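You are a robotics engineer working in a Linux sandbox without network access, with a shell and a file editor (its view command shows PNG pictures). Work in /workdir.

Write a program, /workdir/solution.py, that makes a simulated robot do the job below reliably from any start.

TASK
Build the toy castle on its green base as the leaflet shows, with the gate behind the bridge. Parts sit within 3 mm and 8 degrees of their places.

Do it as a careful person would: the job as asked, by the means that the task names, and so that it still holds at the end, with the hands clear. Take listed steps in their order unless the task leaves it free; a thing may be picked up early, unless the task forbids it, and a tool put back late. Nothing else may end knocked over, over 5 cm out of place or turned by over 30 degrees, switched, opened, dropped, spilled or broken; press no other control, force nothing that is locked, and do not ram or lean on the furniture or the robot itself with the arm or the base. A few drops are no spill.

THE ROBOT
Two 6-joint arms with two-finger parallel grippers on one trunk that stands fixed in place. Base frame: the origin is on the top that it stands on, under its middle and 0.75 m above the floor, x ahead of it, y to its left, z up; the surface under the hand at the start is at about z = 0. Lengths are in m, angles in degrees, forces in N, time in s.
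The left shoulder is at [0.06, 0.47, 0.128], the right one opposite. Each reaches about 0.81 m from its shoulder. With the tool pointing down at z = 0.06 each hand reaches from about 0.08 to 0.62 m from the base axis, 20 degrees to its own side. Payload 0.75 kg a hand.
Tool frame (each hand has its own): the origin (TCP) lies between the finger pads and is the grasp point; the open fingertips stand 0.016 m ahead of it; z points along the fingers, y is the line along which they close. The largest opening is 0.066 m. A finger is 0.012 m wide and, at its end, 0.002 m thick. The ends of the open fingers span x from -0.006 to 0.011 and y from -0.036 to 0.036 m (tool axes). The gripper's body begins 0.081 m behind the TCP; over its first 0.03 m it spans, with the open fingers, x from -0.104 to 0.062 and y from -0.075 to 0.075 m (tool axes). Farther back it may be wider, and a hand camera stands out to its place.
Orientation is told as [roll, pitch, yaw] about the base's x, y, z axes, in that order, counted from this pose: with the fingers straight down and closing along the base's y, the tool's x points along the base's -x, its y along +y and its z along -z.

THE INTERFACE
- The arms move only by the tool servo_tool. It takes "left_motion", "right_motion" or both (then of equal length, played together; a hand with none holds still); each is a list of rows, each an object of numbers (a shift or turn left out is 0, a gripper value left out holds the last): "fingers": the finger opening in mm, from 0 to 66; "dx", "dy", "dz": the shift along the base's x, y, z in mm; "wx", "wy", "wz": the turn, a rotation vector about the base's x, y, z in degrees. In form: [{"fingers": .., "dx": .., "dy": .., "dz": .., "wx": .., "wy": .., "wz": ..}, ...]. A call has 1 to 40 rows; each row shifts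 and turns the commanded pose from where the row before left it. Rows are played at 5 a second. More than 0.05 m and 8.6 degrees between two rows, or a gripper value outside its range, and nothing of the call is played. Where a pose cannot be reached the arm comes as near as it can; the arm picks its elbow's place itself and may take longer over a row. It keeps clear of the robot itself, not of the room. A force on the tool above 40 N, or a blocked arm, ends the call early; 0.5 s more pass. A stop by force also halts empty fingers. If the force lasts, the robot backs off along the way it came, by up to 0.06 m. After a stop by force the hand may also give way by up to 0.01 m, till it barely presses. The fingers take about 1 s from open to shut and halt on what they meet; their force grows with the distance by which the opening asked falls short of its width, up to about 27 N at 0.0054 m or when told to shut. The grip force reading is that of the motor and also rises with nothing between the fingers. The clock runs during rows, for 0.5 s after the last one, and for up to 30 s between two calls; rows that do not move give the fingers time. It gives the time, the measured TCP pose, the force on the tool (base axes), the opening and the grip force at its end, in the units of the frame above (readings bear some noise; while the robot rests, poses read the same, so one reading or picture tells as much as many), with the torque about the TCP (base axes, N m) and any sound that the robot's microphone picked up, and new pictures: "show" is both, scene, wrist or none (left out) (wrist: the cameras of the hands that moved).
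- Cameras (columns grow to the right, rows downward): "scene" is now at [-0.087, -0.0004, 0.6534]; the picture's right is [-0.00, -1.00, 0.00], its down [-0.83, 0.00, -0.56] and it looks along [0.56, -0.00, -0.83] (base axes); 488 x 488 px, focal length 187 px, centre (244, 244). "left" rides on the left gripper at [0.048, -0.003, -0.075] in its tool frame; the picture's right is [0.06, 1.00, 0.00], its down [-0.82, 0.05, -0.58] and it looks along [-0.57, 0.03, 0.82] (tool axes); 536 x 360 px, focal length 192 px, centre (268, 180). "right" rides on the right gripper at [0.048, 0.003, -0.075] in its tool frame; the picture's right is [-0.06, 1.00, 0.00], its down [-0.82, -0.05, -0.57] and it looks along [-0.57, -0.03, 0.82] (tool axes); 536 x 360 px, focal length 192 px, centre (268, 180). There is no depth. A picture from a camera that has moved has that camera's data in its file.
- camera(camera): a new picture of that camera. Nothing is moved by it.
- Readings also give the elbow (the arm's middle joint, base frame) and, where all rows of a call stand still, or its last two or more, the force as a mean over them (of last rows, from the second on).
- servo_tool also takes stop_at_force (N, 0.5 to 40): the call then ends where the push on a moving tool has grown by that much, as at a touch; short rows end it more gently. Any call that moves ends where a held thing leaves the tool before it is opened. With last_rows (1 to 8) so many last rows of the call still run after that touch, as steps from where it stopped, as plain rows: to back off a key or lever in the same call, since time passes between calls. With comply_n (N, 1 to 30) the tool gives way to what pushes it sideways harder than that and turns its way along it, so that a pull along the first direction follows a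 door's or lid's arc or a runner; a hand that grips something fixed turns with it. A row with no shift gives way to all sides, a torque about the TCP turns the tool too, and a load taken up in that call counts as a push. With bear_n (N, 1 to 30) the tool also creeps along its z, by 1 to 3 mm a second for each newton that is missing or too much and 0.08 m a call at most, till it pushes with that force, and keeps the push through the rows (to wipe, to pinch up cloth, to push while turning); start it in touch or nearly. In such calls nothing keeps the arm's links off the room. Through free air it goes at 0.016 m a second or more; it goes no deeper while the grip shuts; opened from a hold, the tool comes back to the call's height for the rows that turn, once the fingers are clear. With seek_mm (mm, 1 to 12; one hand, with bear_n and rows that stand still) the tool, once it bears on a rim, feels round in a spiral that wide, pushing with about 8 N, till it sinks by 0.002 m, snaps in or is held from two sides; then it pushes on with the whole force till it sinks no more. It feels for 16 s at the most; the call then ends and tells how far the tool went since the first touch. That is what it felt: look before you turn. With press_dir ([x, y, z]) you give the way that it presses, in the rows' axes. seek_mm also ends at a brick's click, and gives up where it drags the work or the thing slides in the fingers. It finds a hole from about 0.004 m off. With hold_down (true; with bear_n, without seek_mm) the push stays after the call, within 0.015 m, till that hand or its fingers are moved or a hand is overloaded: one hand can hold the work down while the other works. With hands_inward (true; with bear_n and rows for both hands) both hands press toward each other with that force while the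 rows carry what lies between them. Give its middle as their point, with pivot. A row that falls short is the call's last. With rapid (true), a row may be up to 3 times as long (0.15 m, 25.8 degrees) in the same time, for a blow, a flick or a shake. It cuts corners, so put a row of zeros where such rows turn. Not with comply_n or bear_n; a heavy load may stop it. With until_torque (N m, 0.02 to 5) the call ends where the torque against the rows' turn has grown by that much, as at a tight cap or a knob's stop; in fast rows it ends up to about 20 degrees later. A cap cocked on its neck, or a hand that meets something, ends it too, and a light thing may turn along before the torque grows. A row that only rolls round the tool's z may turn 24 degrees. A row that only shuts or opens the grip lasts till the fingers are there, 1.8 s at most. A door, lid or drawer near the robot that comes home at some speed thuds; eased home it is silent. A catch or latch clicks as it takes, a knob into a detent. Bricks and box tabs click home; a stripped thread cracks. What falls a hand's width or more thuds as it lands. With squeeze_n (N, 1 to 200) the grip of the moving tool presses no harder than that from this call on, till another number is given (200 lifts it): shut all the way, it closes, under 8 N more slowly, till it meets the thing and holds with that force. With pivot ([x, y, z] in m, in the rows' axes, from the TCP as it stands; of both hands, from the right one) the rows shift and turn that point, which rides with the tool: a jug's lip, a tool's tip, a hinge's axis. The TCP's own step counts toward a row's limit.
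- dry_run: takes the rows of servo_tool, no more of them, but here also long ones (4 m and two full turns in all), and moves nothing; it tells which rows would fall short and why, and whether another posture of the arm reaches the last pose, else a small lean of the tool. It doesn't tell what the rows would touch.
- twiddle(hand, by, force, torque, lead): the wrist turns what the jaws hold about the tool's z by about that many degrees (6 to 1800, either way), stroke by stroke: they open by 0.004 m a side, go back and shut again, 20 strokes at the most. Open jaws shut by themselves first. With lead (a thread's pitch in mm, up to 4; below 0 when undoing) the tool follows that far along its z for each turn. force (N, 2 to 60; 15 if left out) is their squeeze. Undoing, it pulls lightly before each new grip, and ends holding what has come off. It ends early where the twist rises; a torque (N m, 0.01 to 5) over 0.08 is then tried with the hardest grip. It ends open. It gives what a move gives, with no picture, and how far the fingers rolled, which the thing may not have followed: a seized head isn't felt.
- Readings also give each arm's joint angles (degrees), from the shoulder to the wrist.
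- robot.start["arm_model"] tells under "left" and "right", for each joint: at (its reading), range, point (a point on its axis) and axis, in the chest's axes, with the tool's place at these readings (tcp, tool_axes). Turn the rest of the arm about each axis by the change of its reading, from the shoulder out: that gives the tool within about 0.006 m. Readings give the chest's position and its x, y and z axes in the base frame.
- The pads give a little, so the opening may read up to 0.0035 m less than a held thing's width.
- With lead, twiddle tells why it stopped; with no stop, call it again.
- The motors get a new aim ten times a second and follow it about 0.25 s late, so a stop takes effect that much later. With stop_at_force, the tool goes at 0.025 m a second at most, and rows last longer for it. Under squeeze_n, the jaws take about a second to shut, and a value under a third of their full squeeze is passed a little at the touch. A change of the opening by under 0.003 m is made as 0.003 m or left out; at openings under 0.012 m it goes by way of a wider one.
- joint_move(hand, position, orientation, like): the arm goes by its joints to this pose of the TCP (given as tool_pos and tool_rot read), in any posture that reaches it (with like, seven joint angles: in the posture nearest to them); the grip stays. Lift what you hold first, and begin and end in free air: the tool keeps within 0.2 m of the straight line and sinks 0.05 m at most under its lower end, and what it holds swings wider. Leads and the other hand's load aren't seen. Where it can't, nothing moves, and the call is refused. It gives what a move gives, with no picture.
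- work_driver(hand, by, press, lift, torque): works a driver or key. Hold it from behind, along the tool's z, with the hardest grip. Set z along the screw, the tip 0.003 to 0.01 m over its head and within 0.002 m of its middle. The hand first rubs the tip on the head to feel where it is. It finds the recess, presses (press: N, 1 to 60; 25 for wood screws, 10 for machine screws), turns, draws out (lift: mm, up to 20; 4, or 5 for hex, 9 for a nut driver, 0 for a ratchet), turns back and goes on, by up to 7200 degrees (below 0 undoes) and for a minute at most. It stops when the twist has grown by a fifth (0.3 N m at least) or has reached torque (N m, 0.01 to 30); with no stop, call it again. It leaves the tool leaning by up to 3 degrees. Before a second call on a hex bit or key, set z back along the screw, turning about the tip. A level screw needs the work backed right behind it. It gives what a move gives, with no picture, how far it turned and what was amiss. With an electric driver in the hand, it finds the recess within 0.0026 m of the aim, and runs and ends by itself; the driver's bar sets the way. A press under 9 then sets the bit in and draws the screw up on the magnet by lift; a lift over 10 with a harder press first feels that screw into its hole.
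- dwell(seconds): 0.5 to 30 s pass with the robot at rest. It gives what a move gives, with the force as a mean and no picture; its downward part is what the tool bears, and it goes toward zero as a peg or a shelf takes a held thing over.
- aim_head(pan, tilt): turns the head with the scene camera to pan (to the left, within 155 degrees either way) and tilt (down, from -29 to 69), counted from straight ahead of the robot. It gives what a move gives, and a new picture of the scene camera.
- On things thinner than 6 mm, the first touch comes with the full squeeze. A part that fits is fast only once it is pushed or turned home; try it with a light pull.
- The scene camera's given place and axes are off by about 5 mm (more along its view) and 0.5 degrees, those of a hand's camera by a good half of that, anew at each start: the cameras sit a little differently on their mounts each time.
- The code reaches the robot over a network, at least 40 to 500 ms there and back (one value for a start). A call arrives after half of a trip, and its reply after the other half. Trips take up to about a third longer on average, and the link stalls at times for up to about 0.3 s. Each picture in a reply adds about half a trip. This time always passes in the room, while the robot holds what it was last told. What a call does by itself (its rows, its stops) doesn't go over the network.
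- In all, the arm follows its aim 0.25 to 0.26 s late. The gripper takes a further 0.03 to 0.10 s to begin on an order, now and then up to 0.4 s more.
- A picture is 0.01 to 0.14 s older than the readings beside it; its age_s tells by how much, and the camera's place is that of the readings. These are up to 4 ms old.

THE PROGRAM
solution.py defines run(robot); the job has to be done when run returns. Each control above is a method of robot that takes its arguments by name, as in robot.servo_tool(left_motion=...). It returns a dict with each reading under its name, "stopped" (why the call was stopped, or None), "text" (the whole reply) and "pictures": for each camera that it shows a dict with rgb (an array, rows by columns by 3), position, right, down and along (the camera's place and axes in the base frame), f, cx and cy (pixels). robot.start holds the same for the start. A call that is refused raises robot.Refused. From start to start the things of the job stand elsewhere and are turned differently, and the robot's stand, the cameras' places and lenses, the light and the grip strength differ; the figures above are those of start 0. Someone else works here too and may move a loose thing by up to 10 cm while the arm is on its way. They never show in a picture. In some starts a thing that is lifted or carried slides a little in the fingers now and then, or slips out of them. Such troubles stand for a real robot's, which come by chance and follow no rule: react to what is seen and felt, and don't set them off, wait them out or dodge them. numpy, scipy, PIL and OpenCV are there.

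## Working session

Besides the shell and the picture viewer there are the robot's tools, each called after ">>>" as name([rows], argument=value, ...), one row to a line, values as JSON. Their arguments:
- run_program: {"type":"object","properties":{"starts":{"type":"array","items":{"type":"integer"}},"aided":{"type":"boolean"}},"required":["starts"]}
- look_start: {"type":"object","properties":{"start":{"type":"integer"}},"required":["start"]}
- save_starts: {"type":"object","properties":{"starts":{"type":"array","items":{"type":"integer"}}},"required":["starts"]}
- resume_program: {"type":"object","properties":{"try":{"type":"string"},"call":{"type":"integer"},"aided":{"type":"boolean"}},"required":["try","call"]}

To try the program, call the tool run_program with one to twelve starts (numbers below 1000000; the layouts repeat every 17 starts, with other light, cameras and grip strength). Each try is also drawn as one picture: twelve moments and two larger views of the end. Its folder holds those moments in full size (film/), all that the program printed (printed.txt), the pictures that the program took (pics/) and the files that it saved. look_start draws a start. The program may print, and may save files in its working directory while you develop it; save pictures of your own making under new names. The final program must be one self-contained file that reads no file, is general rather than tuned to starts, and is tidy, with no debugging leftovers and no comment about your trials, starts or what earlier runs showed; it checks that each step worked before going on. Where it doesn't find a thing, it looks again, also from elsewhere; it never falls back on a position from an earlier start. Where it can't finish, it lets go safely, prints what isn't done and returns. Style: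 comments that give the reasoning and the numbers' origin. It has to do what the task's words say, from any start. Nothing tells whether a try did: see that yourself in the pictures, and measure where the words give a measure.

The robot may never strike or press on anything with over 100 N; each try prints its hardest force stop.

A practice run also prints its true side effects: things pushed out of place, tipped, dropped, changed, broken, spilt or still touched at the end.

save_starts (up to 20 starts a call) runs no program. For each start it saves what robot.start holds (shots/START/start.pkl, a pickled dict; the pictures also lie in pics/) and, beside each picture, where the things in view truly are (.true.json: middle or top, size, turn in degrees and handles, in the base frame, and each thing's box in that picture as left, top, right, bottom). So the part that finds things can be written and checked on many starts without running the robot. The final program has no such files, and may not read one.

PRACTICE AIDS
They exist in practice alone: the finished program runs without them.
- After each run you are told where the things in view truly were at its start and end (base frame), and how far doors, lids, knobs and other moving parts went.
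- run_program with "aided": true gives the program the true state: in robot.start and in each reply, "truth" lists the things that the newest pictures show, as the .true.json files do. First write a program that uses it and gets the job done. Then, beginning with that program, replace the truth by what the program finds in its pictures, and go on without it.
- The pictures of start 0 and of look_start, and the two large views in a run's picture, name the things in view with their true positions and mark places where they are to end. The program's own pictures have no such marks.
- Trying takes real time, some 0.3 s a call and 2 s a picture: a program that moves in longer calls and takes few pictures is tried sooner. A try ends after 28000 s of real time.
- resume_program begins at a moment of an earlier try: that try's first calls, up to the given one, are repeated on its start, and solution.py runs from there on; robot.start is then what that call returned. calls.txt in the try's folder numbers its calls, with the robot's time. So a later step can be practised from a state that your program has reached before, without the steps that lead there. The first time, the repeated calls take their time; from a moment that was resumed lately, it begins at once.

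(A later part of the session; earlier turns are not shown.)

>>> run_program(starts=[146,147,148,149,150,151,152,153,154,155,156,157], aided=false)

```text
start 146: the program ran to its end; ended at 866 s after 573 calls; force stops 0; side effects: none; picture: runs/044_start146/film.png
truly, at the start (base frame, m): castle base middle [0.301, 0.015, 0.013], turned -93.0 degrees; grey tower middle [0.225, 0.213, 0.035], turned -82.0 degrees; cream turret middle [0.314, 0.215, 0.035], turned -96.0 degrees; brown roof middle [0.317, -0.212, 0.05], turned -76.0 degrees; grey tower middle [0.226, 0.301, 0.035], turned -4.0 degrees; cream turret middle [0.347, 0.3, 0.035], turned -72.0 degrees; brown roof middle [0.319, -0.332, 0.05], turned -60.0 degrees; grey tower middle [0.211, 0.416, 0.035], turned 117.0 degrees; cream turret middle [0.344, 0.417, 0.035], turned -77.0 degrees; brown roof middle [0.451, -0.46, 0.05], turned -94.0 degrees; beige gate middle [0.104, -0.096, 0.029], turned -112.0 degrees; grey battlement middle [0.224, -0.207, 0.029], turned -69.0 degrees; grey battlement middle [0.199, -0.34, 0.029], turned -84.0 degrees; white keep middle [0.437, 0.217, 0.07], turned -98.0 degrees; red flag middle [0.419, 0.293, 0.035], turned -86.0 degrees; brown bridge middle [0.421, -0.227, 0.009], turned -84.0 degrees
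truly, at the end (base frame, m): castle base middle [0.301, 0.015, 0.013], turned -93.0 degrees; grey tower middle [0.263, 0.088, 0.047], turned -93.0 degrees; cream turret middle [0.255, -0.057, 0.109], turned -153.0 degrees; brown roof middle [0.385, 0.01, 0.169], turned -3.0 degrees; grey tower middle [0.382, 0.012, 0.047], turned 146.0 degrees; cream turret middle [0.262, 0.091, 0.109], turned -153.0 degrees; brown roof middle [0.256, -0.057, 0.169], turned -123.0 degrees; grey tower middle [0.257, -0.054, 0.047], turned 27.0 degrees; cream turret middle [0.385, 0.011, 0.109], turned -94.0 degrees; brown roof middle [0.261, 0.091, 0.169], turned -123.0 degrees; beige gate middle [0.258, 0.018, 0.041], turned -93.0 degrees; grey battlement middle [0.319, -0.022, 0.041], turned -152.0 degrees; grey battlement middle [0.324, 0.052, 0.041], turned -32.0 degrees; white keep middle [0.301, 0.015, 0.082], turned -153.0 degrees; red flag middle [0.3, 0.006, 0.175], turned -93.0 degrees; brown bridge middle [0.22, 0.02, 0.021], turned 87.0 degrees
The castle is built.

start 147: the program ran to its end; ended at 882 s after 585 calls; force stops 0; side effects: none; picture: runs/044_start147/film.png
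truly, at the start (base frame, m): castle base middle [0.352, 0.013, 0.013], turned -90.0 degrees; grey tower middle [0.164, 0.116, 0.035], turned -65.0 degrees; cream turret middle [0.291, 0.215, 0.035], turned -61.0 degrees; brown roof middle [0.318, -0.212, 0.05], turned -55.0 degrees; grey tower middle [0.174, 0.275, 0.035], turned 50.0 degrees; cream turret middle [0.334, 0.316, 0.035], turned -103.0 degrees; brown roof middle [0.323, -0.332, 0.05], turned -60.0 degrees; grey tower middle [0.251, 0.438, 0.035], turned 147.0 degrees; cream turret middle [0.367, 0.421, 0.035], turned -79.0 degrees; brown roof middle [0.43, -0.465, 0.05], turned -32.0 degrees; beige gate middle [0.127, -0.137, 0.029], turned -56.0 degrees; grey battlement middle [0.224, -0.242, 0.029], turned -72.0 degrees; grey battlement middle [0.176, -0.357, 0.029], turned -68.0 degrees; white keep middle [0.419, 0.219, 0.07], turned -108.0 degrees; red flag middle [0.518, 0.254, 0.035], turned -63.0 degrees; brown bridge middle [0.466, -0.183, 0.009], turned -117.0 degrees
truly, at the end (base frame, m): castle base middle [0.353, 0.012, 0.013], turned -90.0 degrees; grey tower middle [0.312, 0.081, 0.047], turned -90.0 degrees; cream turret middle [0.311, -0.063, 0.109], turned -90.0 degrees; brown roof middle [0.438, 0.011, 0.169], turned -120.0 degrees; grey tower middle [0.434, 0.012, 0.047], turned 150.0 degrees; cream turret middle [0.31, 0.085, 0.109], turned -90.0 degrees; brown roof middle [0.312, -0.062, 0.169], turned -120.0 degrees; grey tower middle [0.313, -0.059, 0.047], turned 30.0 degrees; cream turret middle [0.438, 0.011, 0.109], turned -90.0 degrees; brown roof middle [0.311, 0.085, 0.169], turned -61.0 degrees; beige gate middle [0.311, 0.011, 0.041], turned -90.0 degrees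; grey battlement middle [0.375, -0.025, 0.041], turned -150.0 degrees; grey battlement middle [0.375, 0.048, 0.041], turned -30.0 degrees; white keep middle [0.354, 0.012, 0.082], turned -90.0 degrees; red flag middle [0.353, 0.003, 0.175], turned -89.0 degrees; brown bridge middle [0.273, 0.012, 0.021], turned -90.0 degrees
The castle is built.

start 148: the program ran to its end; ended at 822 s after 550 calls; force stops 0; side effects: none; picture: runs/044_start148/film.png
truly, at the start (base frame, m): castle base middle [0.312, 0.013, 0.013], turned -92.0 degrees; grey tower middle [0.233, 0.217, 0.035], turned -94.0 degrees; cream turret middle [0.346, 0.221, 0.035], turned -101.0 degrees; brown roof middle [0.306, -0.211, 0.05], turned -49.0 degrees; grey tower middle [0.13, 0.295, 0.035], turned 12.0 degrees; cream turret middle [0.353, 0.309, 0.035], turned -113.0 degrees; brown roof middle [0.447, -0.33, 0.05], turned -38.0 degrees; grey tower middle [0.25, 0.321, 0.035], turned -178.0 degrees; brown roof middle [0.366, -0.452, 0.05], turned -34.0 degrees; beige gate middle [0.108, -0.109, 0.029], turned -126.0 degrees; grey battlement middle [0.173, -0.215, 0.029], turned -116.0 degrees; grey battlement middle [0.233, -0.421, 0.029], turned -58.0 degrees; white keep middle [0.46, 0.205, 0.07], turned -94.0 degrees; red flag middle [0.489, 0.278, 0.035], turned -98.0 degrees; brown bridge middle [0.414, -0.21, 0.009], turned -111.0 degrees; leaflet middle [0.615, -0.028, 0.133], turned -95.0 degrees
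truly, at the end (base frame, m): castle base middle [0.312, 0.012, 0.013], turned -92.0 degrees; grey tower middle [0.274, 0.084, 0.047], turned -92.0 degrees; cream turret middle [0.267, -0.06, 0.109], turned -153.0 degrees; brown roof middle [0.271, 0.088, 0.169], turned -122.0 degrees; grey tower middle [0.393, 0.01, 0.047], turned 149.0 degrees; cream turret middle [0.397, 0.009, 0.109], turned -91.0 degrees; brown roof middle [0.397, 0.009, 0.169], turned -62.0 degrees; grey tower middle [0.27, -0.057, 0.047], turned 27.0 degrees; cream turret middle [0.272, 0.088, 0.109], turned 148.0 degrees; brown roof middle [0.267, -0.059, 0.169], turned -62.0 degrees; beige gate middle [0.27, 0.015, 0.041], turned -92.0 degrees; grey battlement middle [0.333, -0.026, 0.041], turned -152.0 degrees; grey battlement middle [0.334, 0.049, 0.041], turned -32.0 degrees; white keep middle [0.313, 0.012, 0.082], turned -152.0 degrees; red flag middle [0.313, 0.003, 0.175], turned -91.0 degrees; brown bridge middle [0.232, 0.015, 0.021], turned 88.0 degrees
The castle is built.

start 149: the program ran to its end; ended at 843 s after 605 calls; force stops 0; side effects: none; picture: runs/044_start149/film.png
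truly, at the start (base frame, m): castle base middle [0.363, 0.015, 0.013], turned -89.0 degrees; grey tower middle [0.177, 0.192, 0.035], turned -85.0 degrees; cream turret middle [0.283, 0.212, 0.035], turned -95.0 degrees; brown roof middle [0.35, -0.204, 0.05], turned -77.0 degrees; grey tower middle [0.144, 0.306, 0.035], turned -5.0 degrees; cream turret middle [0.301, 0.334, 0.035], turned -92.0 degrees; brown roof middle [0.333, -0.328, 0.05], turned -74.0 degrees; grey tower middle [0.207, 0.436, 0.035], turned 143.0 degrees; cream turret middle [0.432, 0.444, 0.035], turned -100.0 degrees; brown roof middle [0.305, -0.458, 0.05], turned -64.0 degrees; beige gate middle [0.169, -0.144, 0.029], turned -117.0 degrees; grey battlement middle [0.119, -0.296, 0.029], turned -73.0 degrees; grey battlement middle [0.176, -0.345, 0.029], turned -89.0 degrees; white keep middle [0.479, 0.222, 0.07], turned -117.0 degrees; red flag middle [0.375, 0.274, 0.035], turned -98.0 degrees; brown bridge middle [0.472, -0.208, 0.009], turned -101.0 degrees
truly, at the end (base frame, m): castle base middle [0.362, 0.016, 0.013], turned -89.0 degrees; grey tower middle [0.32, 0.086, 0.047], turned -89.0 degrees; cream turret middle [0.318, 0.089, 0.109], turned -29.0 degrees; brown roof middle [0.448, 0.018, 0.169], turned -119.0 degrees; grey tower middle [0.444, 0.019, 0.047], turned 151.0 degrees; cream turret middle [0.321, -0.058, 0.109], turned 31.0 degrees; brown roof middle [0.318, 0.089, 0.169], turned -119.0 degrees; grey tower middle [0.324, -0.055, 0.047], turned 31.0 degrees; cream turret middle [0.447, 0.019, 0.109], turned -148.0 degrees; brown roof middle [0.322, -0.058, 0.169], turned -119.0 degrees; beige gate middle [0.319, 0.016, 0.041], turned -89.0 degrees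; grey battlement middle [0.385, -0.02, 0.041], turned -149.0 degrees; grey battlement middle [0.382, 0.054, 0.041], turned -29.0 degrees; white keep middle [0.363, 0.016, 0.082], turned -149.0 degrees; red flag middle [0.363, 0.008, 0.175], turned -88.0 degrees; brown bridge middle [0.282, 0.014, 0.021], turned -89.0 degrees
Trouble: the roof is not where the fingers are to shut.
The castle is built.

start 150: the program ran to its end; ended at 1040 s after 706 calls; force stops 0; side effects: none; picture: runs/044_start150/film.png
truly, at the start (base frame, m): castle base middle [0.352, 0.008, 0.013], turned -91.0 degrees; grey tower middle [0.144, 0.133, 0.035], turned -65.0 degrees; cream turret middle [0.273, 0.213, 0.035], turned -109.0 degrees; brown roof middle [0.323, -0.22, 0.05], turned -60.0 degrees; grey tower middle [0.14, 0.247, 0.035], turned 49.0 degrees; cream turret middle [0.332, 0.313, 0.035], turned -64.0 degrees; brown roof middle [0.323, -0.332, 0.05], turned -60.0 degrees; grey tower middle [0.139, 0.34, 0.035], turned 147.0 degrees; cream turret middle [0.247, 0.45, 0.035], turned -86.0 degrees; brown roof middle [0.314, -0.453, 0.05], turned -40.0 degrees; beige gate middle [0.161, -0.155, 0.029], turned -93.0 degrees; grey battlement middle [0.097, -0.224, 0.029], turned -111.0 degrees; grey battlement middle [0.205, -0.458, 0.029], turned -56.0 degrees; white keep middle [0.465, 0.217, 0.07], turned -106.0 degrees; red flag middle [0.474, 0.305, 0.035], turned -70.0 degrees; brown bridge middle [0.459, -0.195, 0.009], turned -90.0 degrees
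truly, at the end (base frame, m): castle base middle [0.352, 0.008, 0.013], turned -91.0 degrees; grey tower middle [0.433, 0.006, 0.047], turned 149.0 degrees; cream turret middle [0.436, 0.006, 0.109], turned 90.0 degrees; brown roof middle [0.31, 0.082, 0.169], turned -122.0 degrees; grey tower middle [0.31, -0.062, 0.047], turned 29.0 degrees; cream turret middle [0.308, -0.065, 0.109], turned -151.0 degrees; brown roof middle [0.307, -0.065, 0.169], turned -121.0 degrees; grey tower middle [0.313, 0.079, 0.047], turned -92.0 degrees; cream turret middle [0.311, 0.082, 0.109], turned 148.0 degrees; brown roof middle [0.437, 0.006, 0.169], turned -61.0 degrees; beige gate middle [0.31, 0.009, 0.041], turned -91.0 degrees; grey battlement middle [0.372, -0.029, 0.041], turned -152.0 degrees; grey battlement middle [0.374, 0.043, 0.041], turned -31.0 degrees; white keep middle [0.352, 0.008, 0.082], turned -151.0 degrees; red flag middle [0.352, -0.001, 0.175], turned -91.0 degrees; brown bridge middle [0.272, 0.01, 0.021], turned -91.0 degrees
Trouble: the left arm has fallen short.
Trouble: the turret is not where the fingers are to shut.
The castle is built.

start 151: the program ran to its end; ended at 838 s after 588 calls; force stops 0; side effects: none; picture: runs/044_start151/film.png
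truly, at the start (base frame, m): castle base middle [0.33, 0.015, 0.013], turned -90.0 degrees; grey tower middle [0.238, 0.214, 0.035], turned -88.0 degrees; cream turret middle [0.354, 0.221, 0.035], turned -95.0 degrees; brown roof middle [0.321, -0.203, 0.05], turned -46.0 degrees; grey tower middle [0.16, 0.318, 0.035], turned 28.0 degrees; cream turret middle [0.296, 0.313, 0.035], turned -52.0 degrees; brown roof middle [0.335, -0.329, 0.05], turned -81.0 degrees; grey tower middle [0.231, 0.456, 0.035], turned 152.0 degrees; cream turret middle [0.401, 0.397, 0.035], turned -121.0 degrees; brown roof middle [0.335, -0.458, 0.05], turned -76.0 degrees; beige gate middle [0.166, -0.1, 0.029], turned -85.0 degrees; grey battlement middle [0.171, -0.24, 0.029], turned -113.0 degrees; grey battlement middle [0.24, -0.437, 0.029], turned -55.0 degrees; white keep middle [0.447, 0.207, 0.07], turned -95.0 degrees; red flag middle [0.408, 0.289, 0.035], turned -96.0 degrees; brown bridge middle [0.423, -0.179, 0.009], turned -95.0 degrees
truly, at the end (base frame, m): castle base middle [0.33, 0.015, 0.013], turned -90.0 degrees; grey tower middle [0.29, 0.085, 0.047], turned -90.0 degrees; cream turret middle [0.289, 0.089, 0.109], turned 90.0 degrees; brown roof middle [0.288, -0.06, 0.169], turned 59.0 degrees; grey tower middle [0.412, 0.014, 0.047], turned 150.0 degrees; cream turret middle [0.288, -0.06, 0.109], turned -91.0 degrees; brown roof middle [0.415, 0.013, 0.169], turned 60.0 degrees; grey tower middle [0.29, -0.056, 0.047], turned 29.0 degrees; cream turret middle [0.416, 0.013, 0.109], turned -150.0 degrees; brown roof middle [0.289, 0.089, 0.169], turned 60.0 degrees; beige gate middle [0.289, 0.016, 0.041], turned -90.0 degrees; grey battlement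 middle [0.353, -0.023, 0.041], turned -151.0 degrees; grey battlement middle [0.353, 0.05, 0.041], turned -31.0 degrees; white keep middle [0.331, 0.014, 0.082], turned -90.0 degrees; red flag middle [0.331, 0.006, 0.175], turned -90.0 degrees; brown bridge middle [0.25, 0.015, 0.021], turned -91.0 degrees
Trouble: things are not where they were, near the battlement.
The castle is built.

start 152: the program ran to its end; ended at 1023 s after 609 calls; force stops 0; side effects: none; picture: runs/044_start152/film.png
truly, at the start (base frame, m): castle base middle [0.326, 0.009, 0.013], turned -93.0 degrees; grey tower middle [0.22, 0.213, 0.035], turned -94.0 degrees; cream turret middle [0.336, 0.219, 0.035], turned -83.0 degrees; brown roof middle [0.328, -0.205, 0.05], turned -72.0 degrees; grey tower middle [0.169, 0.315, 0.035], turned 29.0 degrees; cream turret middle [0.329, 0.333, 0.035], turned -111.0 degrees; brown roof middle [0.3, -0.325, 0.05], turned -68.0 degrees; grey tower middle [0.246, 0.431, 0.035], turned 147.0 degrees; cream turret middle [0.475, 0.358, 0.035], turned -100.0 degrees; brown roof middle [0.393, -0.45, 0.05], turned -80.0 degrees; beige gate middle [0.166, -0.096, 0.029], turned -100.0 degrees; grey battlement middle [0.158, -0.272, 0.029], turned -56.0 degrees; grey battlement middle [0.203, -0.461, 0.029], turned -58.0 degrees; white keep middle [0.508, 0.148, 0.07], turned -97.0 degrees; red flag middle [0.43, 0.202, 0.035], turned -104.0 degrees; brown bridge middle [0.464, -0.197, 0.009], turned -105.0 degrees
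truly, at the end (base frame, m): castle base middle [0.326, 0.009, 0.013], turned -93.0 degrees; grey tower middle [0.289, 0.08, 0.047], turned -92.0 degrees; cream turret middle [0.28, -0.063, 0.109], turned -153.0 degrees; brown roof middle [0.411, 0.004, 0.169], turned -123.0 degrees; grey tower middle [0.407, 0.004, 0.047], turned 147.0 degrees; cream turret middle [0.288, 0.083, 0.109], turned -92.0 degrees; brown roof middle [0.28, -0.063, 0.169], turned -123.0 degrees; grey tower middle [0.283, -0.059, 0.047], turned 27.0 degrees; cream turret middle [0.411, 0.003, 0.109], turned -92.0 degrees; brown roof middle [0.288, 0.084, 0.169], turned -123.0 degrees; beige gate middle [0.285, 0.011, 0.041], turned -93.0 degrees; grey battlement middle [0.346, -0.03, 0.041], turned 27.0 degrees; grey battlement middle [0.35, 0.044, 0.041], turned -33.0 degrees; white keep middle [0.327, 0.008, 0.082], turned -93.0 degrees; red flag middle [0.326, -0.001, 0.175], turned -92.0 degrees; brown bridge middle [0.247, 0.013, 0.021], turned -92.0 degrees
The castle is built.

start 153: the program ran to its end; ended at 970 s after 570 calls; force stops 0; side effects: none; picture: runs/044_start153/film.png
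truly, at the start (base frame, m): castle base middle [0.319, 0.009, 0.013], turned -92.0 degrees; grey tower middle [0.25, 0.221, 0.035], turned -115.0 degrees; cream turret middle [0.342, 0.21, 0.035], turned -86.0 degrees; brown roof middle [0.326, -0.21, 0.05], turned -46.0 degrees; grey tower middle [0.247, 0.318, 0.035], turned 30.0 degrees; cream turret middle [0.351, 0.294, 0.035], turned -93.0 degrees; brown roof middle [0.45, -0.362, 0.05], turned -22.0 degrees; grey tower middle [0.124, 0.287, 0.035], turned 155.0 degrees; brown roof middle [0.302, -0.424, 0.05], turned -70.0 degrees; beige gate middle [0.149, -0.169, 0.029], turned -116.0 degrees; grey battlement middle [0.208, -0.232, 0.029], turned -96.0 degrees; grey battlement middle [0.207, -0.37, 0.029], turned -99.0 degrees; white keep middle [0.423, 0.204, 0.07], turned -107.0 degrees; brown bridge middle [0.439, -0.199, 0.009], turned -98.0 degrees; leaflet middle [0.599, -0.041, 0.133], turned -92.0 degrees
truly, at the end (base frame, m): castle base middle [0.319, 0.01, 0.013], turned -92.0 degrees; grey tower middle [0.28, 0.082, 0.047], turned -93.0 degrees; cream turret middle [0.403, 0.007, 0.109], turned 88.0 degrees; brown roof middle [0.278, 0.085, 0.169], turned -122.0 degrees; grey tower middle [0.275, -0.059, 0.047], turned 28.0 degrees; cream turret middle [0.273, -0.063, 0.109], turned -152.0 degrees; brown roof middle [0.403, 0.008, 0.169], turned -62.0 degrees; grey tower middle [0.399, 0.008, 0.047], turned 148.0 degrees; cream turret middle [0.279, 0.085, 0.109], turned 147.0 degrees; brown roof middle [0.273, -0.063, 0.169], turned -122.0 degrees; beige gate middle [0.276, 0.012, 0.041], turned -92.0 degrees; grey battlement middle [0.338, -0.027, 0.041], turned -153.0 degrees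; grey battlement middle [0.34, 0.046, 0.041], turned -32.0 degrees; white keep middle [0.318, 0.01, 0.082], turned -152.0 degrees; red flag middle [0.318, 0.0, 0.175], turned -91.0 degrees; brown bridge middle [0.238, 0.013, 0.021], turned -92.0 degrees
The castle is built.

start 154: the program ran to its end; ended at 908 s after 571 calls; force stops 0; side effects: none; picture: runs/044_start154/film.png
truly, at the start (base frame, m): castle base middle [0.333, 0.0, 0.013], turned -90.0 degrees; grey tower middle [0.194, 0.204, 0.035], turned -106.0 degrees; cream turret middle [0.348, 0.205, 0.035], turned -110.0 degrees; brown roof middle [0.31, -0.217, 0.05], turned -66.0 degrees; grey tower middle [0.215, 0.3, 0.035], turned 36.0 degrees; cream turret middle [0.346, 0.325, 0.035], turned -92.0 degrees; brown roof middle [0.323, -0.332, 0.05], turned -60.0 degrees; grey tower middle [0.26, 0.408, 0.035], turned 176.0 degrees; cream turret middle [0.467, 0.43, 0.035], turned -111.0 degrees; brown roof middle [0.448, -0.309, 0.05], turned -72.0 degrees; beige gate middle [0.218, -0.185, 0.029], turned -76.0 degrees; grey battlement middle [0.157, -0.271, 0.029], turned -72.0 degrees; grey battlement middle [0.205, -0.428, 0.029], turned -74.0 degrees; white keep middle [0.433, 0.207, 0.07], turned -87.0 degrees; red flag middle [0.45, 0.271, 0.035], turned -70.0 degrees; brown bridge middle [0.409, -0.213, 0.009], turned -110.0 degrees
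truly, at the end (base frame, m): castle base middle [0.333, 0.001, 0.013], turned -90.0 degrees; grey tower middle [0.291, 0.071, 0.047], turned -90.0 degrees; cream turret middle [0.417, 0.001, 0.109], turned -90.0 degrees; brown roof middle [0.417, 0.0, 0.169], turned -120.0 degrees; grey tower middle [0.413, 0.001, 0.047], turned 150.0 degrees; cream turret middle [0.289, 0.075, 0.109], turned -30.0 degrees; brown roof middle [0.291, -0.072, 0.169], turned -120.0 degrees; grey tower middle [0.293, -0.07, 0.047], turned 30.0 degrees; cream turret middle [0.291, -0.073, 0.109], turned 150.0 degrees; brown roof middle [0.289, 0.075, 0.169], turned -120.0 degrees; beige gate middle [0.291, 0.001, 0.041], turned -89.0 degrees; grey battlement middle [0.353, -0.036, 0.041], turned -150.0 degrees; grey battlement middle [0.353, 0.038, 0.041], turned -30.0 degrees; white keep middle [0.333, 0.0, 0.082], turned -90.0 degrees; red flag middle [0.333, -0.009, 0.175], turned -89.0 degrees; brown bridge middle [0.252, 0.001, 0.021], turned 90.0 degrees
The castle is built.

start 155: the program ran to its end; ended at 1116 s after 610 calls; force stops 0; side effects: none; picture: runs/044_start155/film.png
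truly, at the start (base frame, m): castle base middle [0.369, 0.009, 0.013], turned -89.0 degrees; grey tower middle [0.154, 0.165, 0.035], turned -77.0 degrees; cream turret middle [0.311, 0.21, 0.035], turned -64.0 degrees; brown roof middle [0.319, -0.222, 0.05], turned -69.0 degrees; grey tower middle [0.166, 0.317, 0.035], turned 11.0 degrees; cream turret middle [0.294, 0.299, 0.035], turned -94.0 degrees; brown roof middle [0.323, -0.332, 0.05], turned -60.0 degrees; grey tower middle [0.249, 0.43, 0.035], turned 162.0 degrees; cream turret middle [0.369, 0.416, 0.035], turned -83.0 degrees; brown roof middle [0.419, -0.48, 0.05], turned -86.0 degrees; beige gate middle [0.116, -0.039, 0.029], turned -68.0 degrees; grey battlement middle [0.215, -0.291, 0.029], turned -58.0 degrees; grey battlement middle [0.135, -0.301, 0.029], turned -99.0 degrees; white keep middle [0.459, 0.209, 0.07], turned -87.0 degrees; red flag middle [0.439, 0.282, 0.035], turned -123.0 degrees; brown bridge middle [0.422, -0.208, 0.009], turned -113.0 degrees
truly, at the end (base frame, m): castle base middle [0.369, 0.008, 0.013], turned -89.0 degrees; grey tower middle [0.326, 0.077, 0.047], turned -89.0 degrees; cream turret middle [0.453, 0.01, 0.109], turned 152.0 degrees; brown roof middle [0.328, -0.065, 0.169], turned -118.0 degrees; grey tower middle [0.45, 0.01, 0.047], turned 152.0 degrees; cream turret middle [0.328, -0.066, 0.109], turned -148.0 degrees; brown roof middle [0.453, 0.01, 0.169], turned -118.0 degrees; grey tower middle [0.331, -0.063, 0.047], turned 32.0 degrees; cream turret middle [0.324, 0.08, 0.109], turned -29.0 degrees; brown roof middle [0.324, 0.08, 0.169], turned -119.0 degrees; beige gate middle [0.326, 0.008, 0.041], turned -89.0 degrees; grey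 battlement middle [0.391, -0.028, 0.041], turned 31.0 degrees; grey battlement middle [0.389, 0.045, 0.041], turned -29.0 degrees; white keep middle [0.369, 0.009, 0.082], turned -149.0 degrees; red flag middle [0.369, -0.001, 0.175], turned -88.0 degrees; brown bridge middle [0.289, 0.006, 0.021], turned -89.0 degrees
Trouble: stopped in row 5 (right hand): the held thing left the tool; the commanded pose is now the measured one.
The castle is built.

start 156: the program ran to its end; ended at 1222 s after 804 calls; force stops 0; side effects: none; picture: runs/044_start156/film.png
truly, at the start (base frame, m): castle base middle [0.321, 0.009, 0.013], turned -93.0 degrees; grey tower middle [0.12, 0.095, 0.035], turned -56.0 degrees; cream turret middle [0.244, 0.23, 0.035], turned -64.0 degrees; brown roof middle [0.315, -0.212, 0.05], turned -60.0 degrees; grey tower middle [0.138, 0.308, 0.035], turned 34.0 degrees; cream turret middle [0.337, 0.263, 0.035], turned -89.0 degrees; brown roof middle [0.307, -0.332, 0.05], turned -64.0 degrees; grey tower middle [0.25, 0.373, 0.035], turned 127.0 degrees; cream turret middle [0.378, 0.391, 0.035], turned -103.0 degrees; brown roof middle [0.427, -0.467, 0.05], turned -76.0 degrees; beige gate middle [0.144, -0.104, 0.029], turned -66.0 degrees; grey battlement middle [0.146, -0.233, 0.029], turned -96.0 degrees; grey battlement middle [0.2, -0.432, 0.029], turned -67.0 degrees; white keep middle [0.427, 0.209, 0.07], turned -85.0 degrees; red flag middle [0.496, 0.203, 0.035], turned -77.0 degrees; brown bridge middle [0.429, -0.197, 0.009], turned -92.0 degrees
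truly, at the end (base frame, m): castle base middle [0.321, 0.009, 0.013], turned -94.0 degrees; grey tower middle [0.402, 0.003, 0.047], turned 146.0 degrees; cream turret middle [0.405, 0.003, 0.109], turned 146.0 degrees; brown roof middle [0.282, 0.084, 0.169], turned -123.0 degrees; grey tower middle [0.284, 0.081, 0.047], turned -93.0 degrees; cream turret middle [0.274, -0.063, 0.109], turned -154.0 degrees; brown roof middle [0.274, -0.062, 0.169], turned -124.0 degrees; grey tower middle [0.276, -0.059, 0.047], turned 26.0 degrees; cream turret middle [0.283, 0.084, 0.109], turned 27.0 degrees; brown roof middle [0.405, 0.003, 0.169], turned -64.0 degrees; beige gate middle [0.279, 0.011, 0.041], turned -94.0 degrees; grey battlement middle [0.34, -0.03, 0.041], turned -153.0 degrees; grey battlement middle [0.344, 0.044, 0.041], turned -33.0 degrees; white keep middle [0.321, 0.008, 0.082], turned -154.0 degrees; red flag middle [0.32, -0.001, 0.175], turned -92.0 degrees; brown bridge middle [0.242, 0.015, 0.021], turned -94.0 degrees
Trouble: stopped in row 25 (right hand): the held thing left the tool; the commanded pose is now the measured one.
Trouble: stopped in row 22 (right hand): the held thing left the tool; the commanded pose is now the measured one.
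Trouble: stopped in row 31 (right hand): the held thing left the tool; the commanded pose is now the measured one.
The castle is built.

start 157: the program ran to its end; ended at 963 s after 604 calls; force stops 0; side effects: none; picture: runs/044_start157/film.png
truly, at the start (base frame, m): castle base middle [0.31, 0.01, 0.013], turned -92.0 degrees; grey tower middle [0.23, 0.221, 0.035], turned -73.0 degrees; cream turret middle [0.354, 0.227, 0.035], turned -88.0 degrees; brown roof middle [0.343, -0.21, 0.05], turned -58.0 degrees; grey tower middle [0.144, 0.295, 0.035], turned 0.0 degrees; cream turret middle [0.36, 0.328, 0.035], turned -97.0 degrees; brown roof middle [0.317, -0.33, 0.05], turned -69.0 degrees; grey tower middle [0.231, 0.386, 0.035], turned 117.0 degrees; cream turret middle [0.327, 0.427, 0.035], turned -109.0 degrees; brown roof middle [0.459, -0.423, 0.05], turned -89.0 degrees; beige gate middle [0.152, -0.104, 0.029], turned -93.0 degrees; grey battlement middle [0.21, -0.243, 0.029], turned -84.0 degrees; grey battlement middle [0.114, -0.302, 0.029], turned -70.0 degrees; white keep middle [0.479, 0.21, 0.07], turned -102.0 degrees; red flag middle [0.433, 0.316, 0.035], turned -98.0 degrees; brown bridge middle [0.476, -0.191, 0.009], turned -91.0 degrees
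truly, at the end (base frame, m): castle base middle [0.311, 0.01, 0.013], turned -92.0 degrees; grey tower middle [0.272, 0.083, 0.047], turned -92.0 degrees; cream turret middle [0.396, 0.007, 0.109], turned 88.0 degrees; brown roof middle [0.265, -0.061, 0.169], turned -122.0 degrees; grey tower middle [0.392, 0.007, 0.047], turned 149.0 degrees; cream turret middle [0.265, -0.061, 0.109], turned -152.0 degrees; brown roof middle [0.271, 0.086, 0.169], turned -122.0 degrees; grey tower middle [0.267, -0.058, 0.047], turned 28.0 degrees; cream turret middle [0.271, 0.087, 0.109], turned 88.0 degrees; brown roof middle [0.396, 0.006, 0.169], turned -122.0 degrees; beige gate middle [0.267, 0.012, 0.041], turned -93.0 degrees; grey battlement middle [0.33, -0.027, 0.041], turned -152.0 degrees; grey battlement middle [0.332, 0.047, 0.041], turned -32.0 degrees; white keep middle [0.31, 0.01, 0.082], turned -152.0 degrees; red flag middle [0.309, 0.001, 0.175], turned -91.0 degrees; brown bridge middle [0.23, 0.013, 0.021], turned -92.0 degrees
Trouble: stopped in row 5 (right hand): the held thing left the tool; the commanded pose is now the measured one.
The castle is built.
```

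```bash
cd /workdir && ls runs/044_start156 && cat > tmp/ends.txt <<'E'
castle base middle [0.301, 0.015, 0.013], turned -93.0 degrees; grey tower middle [0.263, 0.088, 0.047], turned -93.0 degrees; cream turret middle [0.255, -0.057, 0.109], turned -153.0 degrees; brown roof middle [0.385, 0.01, 0.169], turned -3.0 degrees; grey tower middle [0.382, 0.012, 0.047], turned 146.0 degrees; cream turret middle [0.262, 0.091, 0.109], turned -153.0 degrees; brown roof middle [0.256, -0.057, 0.169], turned -123.0 degrees; grey tower middle [0.257, -0.054, 0.047], turned 27.0 degrees; cream turret middle [0.385, 0.011, 0.109], turned -94.0 degrees; brown roof middle [0.261, 0.091, 0.169], turned -123.0 degrees; beige gate middle [0.258, 0.018, 0.041], turned -93.0 degrees; grey battlement middle [0.319, -0.022, 0.041], turned -152.0 degrees; grey battlement middle [0.324, 0.052, 0.041], turned -32.0 degrees; white keep middle [0.301, 0.015, 0.082], turned -153.0 degrees; red flag middle [0.3, 0.006, 0.175], turned -93.0 degrees; brown bridge middle [0.22, 0.02, 0.021], turned 87.0 degrees
castle base middle [0.353, 0.012, 0.013], turned -90.0 degrees; grey tower middle [0.312, 0.081, 0.047], turned -90.0 degrees; cream turret middle [0.311, -0.063, 0.109], turned -90.0 degrees; brown roof middle [0.438, 0.011, 0.169], turned -120.0 degrees; grey tower middle [0.434, 0.012, 0.047], turned 150.0 degrees; cream turret middle [0.31, 0.085, 0.109], turned -90.0 degrees; brown roof middle [0.312, -0.062, 0.169], turned -120.0 degrees; grey tower middle [0.313, -0.059, 0.047], turned 30.0 degrees; cream turret middle [0.438, 0.011, 0.109], turned -90.0 degrees; brown roof middle [0.311, 0.085, 0.169], turned -61.0 degrees; beige gate middle [0.311, 0.011, 0.041], turned -90.0 degrees;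 grey battlement middle [0.375, -0.025, 0.041], turned -150.0 degrees; grey battlement middle [0.375, 0.048, 0.041], turned -30.0 degrees; white keep middle [0.354, 0.012, 0.082], turned -90.0 degrees; red flag middle [0.353, 0.003, 0.175], turned -89.0 degrees; brown bridge middle [0.273, 0.012, 0.021], turned -90.0 degrees
castle base middle [0.312, 0.012, 0.013], turned -92.0 degrees; grey tower middle [0.274, 0.084, 0.047], turned -92.0 degrees; cream turret middle [0.267, -0.06, 0.109], turned -153.0 degrees; brown roof middle [0.271, 0.088, 0.169], turned -122.0 degrees; grey tower middle [0.393, 0.01, 0.047], turned 149.0 degrees; cream turret middle [0.397, 0.009, 0.109], turned -91.0 degrees; brown roof middle [0.397, 0.009, 0.169], turned -62.0 degrees; grey tower middle [0.27, -0.057, 0.047], turned 27.0 degrees; cream turret middle [0.272, 0.088, 0.109], turned 148.0 degrees; brown roof middle [0.267, -0.059, 0.169], turned -62.0 degrees; beige gate middle [0.27, 0.015, 0.041], turned -92.0 degrees; grey battlement middle [0.333, -0.026, 0.041], turned -152.0 degrees; grey battlement middle [0.334, 0.049, 0.041], turned -32.0 degrees; white keep middle [0.313, 0.012, 0.082], turned -152.0 degrees; red flag middle [0.313, 0.003, 0.175], turned -91.0 degrees; brown bridge middle [0.232, 0.015, 0.021], turned 88.0 degrees
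castle base middle [0.362, 0.016, 0.013], turned -89.0 degrees; grey tower middle [0.32, 0.086, 0.047], turned -89.0 degrees; cream turret middle [0.318, 0.089, 0.109], turned -29.0 degrees; brown roof middle [0.448, 0.018, 0.169], turned -119.0 degrees; grey tower middle [0.444, 0.019, 0.047], turned 151.0 degrees; cream turret middle [0.321, -0.058, 0.109], turned 31.0 degrees; brown roof middle [0.318, 0.089, 0.169], turned -119.0 degrees; grey tower middle [0.324, -0.055, 0.047], turned 31.0 degrees; cream turret middle [0.447, 0.019, 0.109], turned -148.0 degrees; brown roof middle [0.322, -0.058, 0.169], turned -119.0 degrees; beige gate middle [0.319, 0.016, 0.041], turned -89.0 degrees; grey battlement middle [0.385, -0.02, 0.041], turned -149.0 degrees; grey battlement middle [0.382, 0.054, 0.041], turned -29.0 degrees; white keep middle [0.363, 0.016, 0.082], turned -149.0 degrees; red flag middle [0.363, 0.008, 0.175], turned -88.0 degrees; brown bridge middle [0.282, 0.014, 0.021], turned -89.0 degrees
castle base middle [0.352, 0.008, 0.013], turned -91.0 degrees; grey tower middle [0.433, 0.006, 0.047], turned 149.0 degrees; cream turret middle [0.436, 0.006, 0.109], turned 90.0 degrees; brown roof middle [0.31, 0.082, 0.169], turned -122.0 degrees; grey tower middle [0.31, -0.062, 0.047], turned 29.0 degrees; cream turret middle [0.308, -0.065, 0.109], turned -151.0 degrees; brown roof middle [0.307, -0.065, 0.169], turned -121.0 degrees; grey tower middle [0.313, 0.079, 0.047], turned -92.0 degrees; cream turret middle [0.311, 0.082, 0.109], turned 148.0 degrees; brown roof middle [0.437, 0.006, 0.169], turned -61.0 degrees; beige gate middle [0.31, 0.009, 0.041], turned -91.0 degrees; grey battlement middle [0.372, -0.029, 0.041], turned -152.0 degrees;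 grey battlement middle [0.374, 0.043, 0.041], turned -31.0 degrees; white keep middle [0.352, 0.008, 0.082], turned -151.0 degrees; red flag middle [0.352, -0.001, 0.175], turned -91.0 degrees; brown bridge middle [0.272, 0.01, 0.021], turned -91.0 degrees
castle base middle [0.33, 0.015, 0.013], turned -90.0 degrees; grey tower middle [0.29, 0.085, 0.047], turned -90.0 degrees; cream turret middle [0.289, 0.089, 0.109], turned 90.0 degrees; brown roof middle [0.288, -0.06, 0.169], turned 59.0 degrees; grey tower middle [0.412, 0.014, 0.047], turned 150.0 degrees; cream turret middle [0.288, -0.06, 0.109], turned -91.0 degrees; brown roof middle [0.415, 0.013, 0.169], turned 60.0 degrees; grey tower middle [0.29, -0.056, 0.047], turned 29.0 degrees; cream turret middle [0.416, 0.013, 0.109], turned -150.0 degrees; brown roof middle [0.289, 0.089, 0.169], turned 60.0 degrees; beige gate middle [0.289, 0.016, 0.041], turned -90.0 degrees; grey battlement middle [0.353, -0.023, 0.041], turned -151.0 degrees; grey battlement middle [0.353, 0.05, 0.041], turned -31.0 degrees; white keep middle [0.331, 0.014, 0.082], turned -90.0 degrees; red flag middle [0.331, 0.006, 0.175], turned -90.0 degrees; brown bridge middle [0.25, 0.015, 0.021], turned -91.0 degrees
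castle base middle [0.326, 0.009, 0.013], turned -93.0 degrees; grey tower middle [0.289, 0.08, 0.047], turned -92.0 degrees; cream turret middle [0.28, -0.063, 0.109], turned -153.0 degrees; brown roof middle [0.411, 0.004, 0.169], turned -123.0 degrees; grey tower middle [0.407, 0.004, 0.047], turned 147.0 degrees; cream turret middle [0.288, 0.083, 0.109], turned -92.0 degrees; brown roof middle [0.28, -0.063, 0.169], turned -123.0 degrees; grey tower middle [0.283, -0.059, 0.047], turned 27.0 degrees; cream turret middle [0.411, 0.003, 0.109], turned -92.0 degrees; brown roof middle [0.288, 0.084, 0.169], turned -123.0 degrees; beige gate middle [0.285, 0.011, 0.041], turned -93.0 degrees; grey battlement middle [0.346, -0.03, 0.041], turned 27.0 degrees; grey battlement middle [0.35, 0.044, 0.041], turned -33.0 degrees; white keep middle [0.327, 0.008, 0.082], turned -93.0 degrees; red flag middle [0.326, -0.001, 0.175], turned -92.0 degrees; brown bridge middle [0.247, 0.013, 0.021], turned -92.0 degrees
castle base middle [0.319, 0.01, 0.013], turned -92.0 degrees; grey tower middle [0.28, 0.082, 0.047], turned -93.0 degrees; cream turret middle [0.403, 0.007, 0.109], turned 88.0 degrees; brown roof middle [0.278, 0.085, 0.169], turned -122.0 degrees; grey tower middle [0.275, -0.059, 0.047], turned 28.0 degrees; cream turret middle [0.273, -0.063, 0.109], turned -152.0 degrees; brown roof middle [0.403, 0.008, 0.169], turned -62.0 degrees; grey tower middle [0.399, 0.008, 0.047], turned 148.0 degrees; cream turret middle [0.279, 0.085, 0.109], turned 147.0 degrees; brown roof middle [0.273, -0.063, 0.169], turned -122.0 degrees; beige gate middle [0.276, 0.012, 0.041], turned -92.0 degrees; grey battlement middle [0.338, -0.027, 0.041], turned -153.0 degrees; grey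 battlement middle [0.34, 0.046, 0.041], turned -32.0 degrees; white keep middle [0.318, 0.01, 0.082], turned -152.0 degrees; red flag middle [0.318, 0.0, 0.175], turned -91.0 degrees; brown bridge middle [0.238, 0.013, 0.021], turned -92.0 degrees
castle base middle [0.333, 0.001, 0.013], turned -90.0 degrees; grey tower middle [0.291, 0.071, 0.047], turned -90.0 degrees; cream turret middle [0.417, 0.001, 0.109], turned -90.0 degrees; brown roof middle [0.417, 0.0, 0.169], turned -120.0 degrees; grey tower middle [0.413, 0.001, 0.047], turned 150.0 degrees; cream turret middle [0.289, 0.075, 0.109], turned -30.0 degrees; brown roof middle [0.291, -0.072, 0.169], turned -120.0 degrees; grey tower middle [0.293, -0.07, 0.047], turned 30.0 degrees; cream turret middle [0.291, -0.073, 0.109], turned 150.0 degrees; brown roof middle [0.289, 0.075, 0.169], turned -120.0 degrees; beige gate middle [0.291, 0.001, 0.041], turned -89.0 degrees; grey battlement middle [0.353, -0.036, 0.041], turned -150.0 degrees; grey battlement middle [0.353, 0.038, 0.041], turned -30.0 degrees; white keep middle [0.333, 0.0, 0.082], turned -90.0 degrees; red flag middle [0.333, -0.009, 0.175], turned -89.0 degrees; brown bridge middle [0.252, 0.001, 0.021], turned 90.0 degrees
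castle base middle [0.369, 0.008, 0.013], turned -89.0 degrees; grey tower middle [0.326, 0.077, 0.047], turned -89.0 degrees; cream turret middle [0.453, 0.01, 0.109], turned 152.0 degrees; brown roof middle [0.328, -0.065, 0.169], turned -118.0 degrees; grey tower middle [0.45, 0.01, 0.047], turned 152.0 degrees; cream turret middle [0.328, -0.066, 0.109], turned -148.0 degrees; brown roof middle [0.453, 0.01, 0.169], turned -118.0 degrees; grey tower middle [0.331, -0.063, 0.047], turned 32.0 degrees; cream turret middle [0.324, 0.08, 0.109], turned -29.0 degrees; brown roof middle [0.324, 0.08, 0.169], turned -119.0 degrees; beige gate middle [0.326, 0.008, 0.041], turned -89.0 degrees; grey battlement middle [0.391, -0.028, 0.041], turned 31.0 degrees; grey battlement middle [0.389, 0.045, 0.041], turned -29.0 degrees; white keep middle [0.369, 0.009, 0.082], turned -149.0 degrees; red flag middle [0.369, -0.001, 0.175], turned -88.0 degrees; brown bridge middle [0.289, 0.006, 0.021], turned -89.0 degrees
castle base middle [0.321, 0.009, 0.013], turned -94.0 degrees; grey tower middle [0.402, 0.003, 0.047], turned 146.0 degrees; cream turret middle [0.405, 0.003, 0.109], turned 146.0 degrees; brown roof middle [0.282, 0.084, 0.169], turned -123.0 degrees; grey tower middle [0.284, 0.081, 0.047], turned -93.0 degrees; cream turret middle [0.274, -0.063, 0.109], turned -154.0 degrees; brown roof middle [0.274, -0.062, 0.169], turned -124.0 degrees; grey tower middle [0.276, -0.059, 0.047], turned 26.0 degrees; cream turret middle [0.283, 0.084, 0.109], turned 27.0 degrees; brown roof middle [0.405, 0.003, 0.169], turned -64.0 degrees; beige gate middle [0.279, 0.011, 0.041], turned -94.0 degrees; grey battlement middle [0.34, -0.03, 0.041], turned -153.0 degrees; grey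 battlement middle [0.344, 0.044, 0.041], turned -33.0 degrees; white keep middle [0.321, 0.008, 0.082], turned -154.0 degrees; red flag middle [0.32, -0.001, 0.175], turned -92.0 degrees; brown bridge middle [0.242, 0.015, 0.021], turned -94.0 degrees
castle base middle [0.311, 0.01, 0.013], turned -92.0 degrees; grey tower middle [0.272, 0.083, 0.047], turned -92.0 degrees; cream turret middle [0.396, 0.007, 0.109], turned 88.0 degrees; brown roof middle [0.265, -0.061, 0.169], turned -122.0 degrees; grey tower middle [0.392, 0.007, 0.047], turned 149.0 degrees; cream turret middle [0.265, -0.061, 0.109], turned -152.0 degrees; brown roof middle [0.271, 0.086, 0.169], turned -122.0 degrees; grey tower middle [0.267, -0.058, 0.047], turned 28.0 degrees; cream turret middle [0.271, 0.087, 0.109], turned 88.0 degrees; brown roof middle [0.396, 0.006, 0.169], turned -122.0 degrees; beige gate middle [0.267, 0.012, 0.041], turned -93.0 degrees; grey battlement middle [0.33, -0.027, 0.041], turned -152.0 degrees; grey battlement middle [0.332, 0.047, 0.041], turned -32.0 degrees; white keep middle [0.31, 0.01, 0.082], turned -152.0 degrees; red flag middle [0.309, 0.001, 0.175], turned -91.0 degrees; brown bridge middle [0.23, 0.013, 0.021], turned -92.0 degrees
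E
python dev/chk.py < tmp/ends.txt | nl -v146; head -5 runs/044_start156/calls.txt; ls runs/044_start156/pics | head; ls runs/044_start156/pics | wc -l
```

```text
calls.txt
film
film.png
pics
printed.txt
solution.py
   146	15 parts; worst 1.6 mm (roof), 1 deg (tower)
   147	15 parts; worst 1.6 mm (roof), 1 deg (roof)
   148	15 parts; worst 1.6 mm (gate), 1 deg (turret)
   149	15 parts; worst 1.6 mm (flag), 1 deg (turret)
   150	15 parts; worst 1.4 mm (battlement), 1 deg (turret)
   151	15 parts; worst 2.5 mm (battlement), 1 deg (roof)
   152	15 parts; worst 1.9 mm (turret), 1 deg (tower)
   153	15 parts; worst 1.5 mm (battlement), 1 deg (tower)
   154	15 parts; worst 1.6 mm (turret), 1 deg (gate)
   155	15 parts; worst 1.6 mm (turret), 1 deg (turret)
   156	15 parts; worst 2.3 mm (roof), 2 deg (flag)
   157	15 parts; worst 2.0 mm (turret), 1 deg (tower)
1 0.9 s joint_move
2 1.7 s joint_move
3 1.8 s dry_run
4 4.1 s servo_tool
5 4.9 s joint_move
000_left.json
000_left.png
000_right.json
000_right.png
000_scene.json
000_scene.png
010_scene.json
010_scene.png
011_scene.json
011_scene.png
360
```

View /workdir/runs/044_start156/film.png

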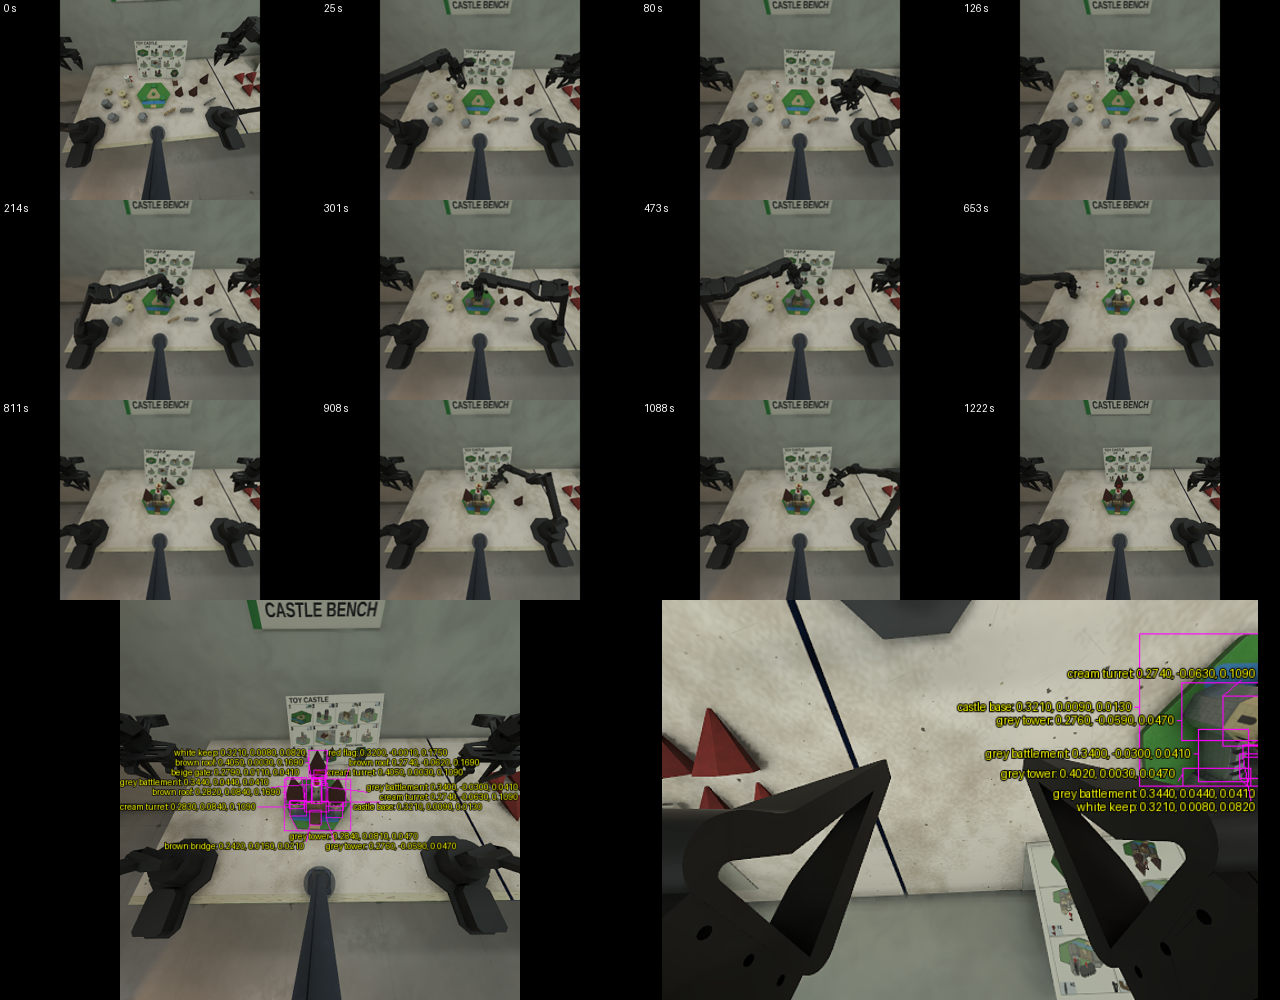

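```bash
cd /workdir && for s in 155 156 157; do echo == $s; cat runs/044_start$s/printed.txt; grep -n -i "left the tool\|stop" runs/044_start$s/calls.txt | head; ls runs/044_start$s/pics | grep scene.png | tr '\n' ' '; echo; done; cat dev/sheet.py | head -40; ls runs/044_start156/film
```

```text
== 155
Trouble: stopped in row 5 (right hand): the held thing left the tool; the commanded pose is now the measured one.
The castle is built.
000_scene.png 011_scene.png 542_scene.png 
== 156
Trouble: stopped in row 25 (right hand): the held thing left the tool; the commanded pose is now the measured one.
Trouble: stopped in row 22 (right hand): the held thing left the tool; the commanded pose is now the measured one.
Trouble: stopped in row 31 (right hand): the held thing left the tool; the commanded pose is now the measured one.
The castle is built.
000_scene.png 010_scene.png 011_scene.png 012_scene.png 013_scene.png 595_scene.png 661_scene.png 773_scene.png 
== 157
Trouble: stopped in row 5 (right hand): the held thing left the tool; the commanded pose is now the measured one.
The castle is built.
000_scene.png 010_scene.png 517_scene.png 
"""sheet.py RUN names...: contact sheet of a run's pictures -> tmp/a.png"""
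import sys,glob,cv2,numpy as np
d=glob.glob(f'/workdir/runs/{sys.argv[1]}*')[0]; ims=[]
for n in sys.argv[2:]:
    f=glob.glob(f'{d}/pics/{int(n):03d}_*.png')[0]; im=cv2.imread(f)
    if im.shape[0]!=360: im=cv2.resize(im[60:388],(536,360))
    cv2.putText(im,f.split('/')[-1][:-4],(5,20),0,0.6,(0,255,255),2); ims.append(im)
while len(ims)%3: ims.append(ims[0]*0)
cv2.imwrite('/workdir/tmp/a.png',np.vstack([np.hstack(ims[k:k+3]) for k in range(0,len(ims),3)]))
00_0s.png
01_25s.png
02_80s.png
03_126s.png
04_214s.png
05_301s.png
06_473s.png
07_653s.png
08_811s.png
09_908s.png
10_1088s.png
11_1222s.png
```

```bash
cd /workdir && ls runs/044_start156/pics | grep png | awk -F_ '$1>=570' | tr '\n' ' '; echo; sed -n 575,596p runs/044_start156/calls.txt | tr '\n' ';'; echo; ls runs/044_start155/pics | grep png | awk -F_ '$1>=520 && $1<550' | tr '\n' ' '; echo;  ls runs/044_start157/pics | grep png | awk -F_ '$1>=495 && $1<525' | tr '\n' ' '; echo; sed -n 528,543p runs/044_start155/calls.txt | tr '\n' ';'; echo; sed -n 503,518p runs/044_start157/calls.txt | tr '\n' ';'
```

```text
571_right.png 579_right.png 582_right.png 595_scene.png 599_left.png 602_left.png 605_left.png 612_right.png 615_right.png 618_right.png 622_right.png 625_right.png 631_left.png 641_right.png 644_right.png 646_right.png 651_right.png 661_scene.png 665_right.png 668_right.png 671_right.png 677_left.png 683_right.png 686_right.png 690_right.png 693_right.png 699_left.png 710_right.png 713_right.png 719_right.png 722_right.png 724_right.png 727_right.png 731_right.png 740_right.png 743_right.png 745_right.png 750_right.png 756_right.png 759_right.png 762_right.png 765_right.png 768_right.png 773_scene.png 777_right.png 783_left.png 794_right.png 798_right.png 803_right.png 805_right.png 808_right.png 814_right.png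 822_right.png 826_right.png 833_right.png 835_right.png 839_right.png 844_right.png 847_right.png 853_left.png 
575 873.9 s servo_tool;576 874.0 s camera;577 874.4 s dry_run;578 878.4 s servo_tool;579 879.2 s joint_move;580 879.2 s dry_run;581 883.0 s servo_tool;582 883.1 s camera;583 884.7 s dry_run;584 888.5 s servo_tool;585 889.2 s joint_move;586 890.4 s servo_tool;587 890.5 s dry_run;588 890.5 s dry_run;589 890.6 s dry_run;590 897.4 s servo_tool;591 898.6 s servo_tool;592 898.6 s camera;593 899.0 s dry_run;594 901.2 s servo_tool;595 901.3 s camera;596 903.6 s servo_tool;
524_right.png 528_right.png 536_right.png 542_scene.png 546_right.png 
502_right.png 505_right.png 517_scene.png 521_right.png 524_right.png 
528 967.5 s dry_run;529 970.0 s servo_tool;530 972.2 s servo_tool;531 972.6 s dry_run;532 975.3 s servo_tool;533 975.8 s camera;534 979.0 s servo_tool;535 979.6 s dry_run;536 980.1 s dry_run;537 980.7 s dry_run;538 987.8 s servo_tool;539 989.7 s servo_tool;540 991.5 s servo_tool;541 992.0 s camera;542 993.2 s dry_run;543 995.8 s servo_tool;
503 804.3 s servo_tool;504 805.9 s servo_tool;505 806.1 s camera;506 806.5 s dry_run;507 808.9 s servo_tool;508 809.2 s camera;509 811.7 s servo_tool;510 813.9 s servo_tool;511 815.0 s dry_run;512 823.5 s servo_tool;513 823.7 s camera;514 825.8 s servo_tool;515 826.0 s camera;516 827.8 s servo_tool;517 829.3 s servo_tool;518 830.9 s servo_tool;
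```

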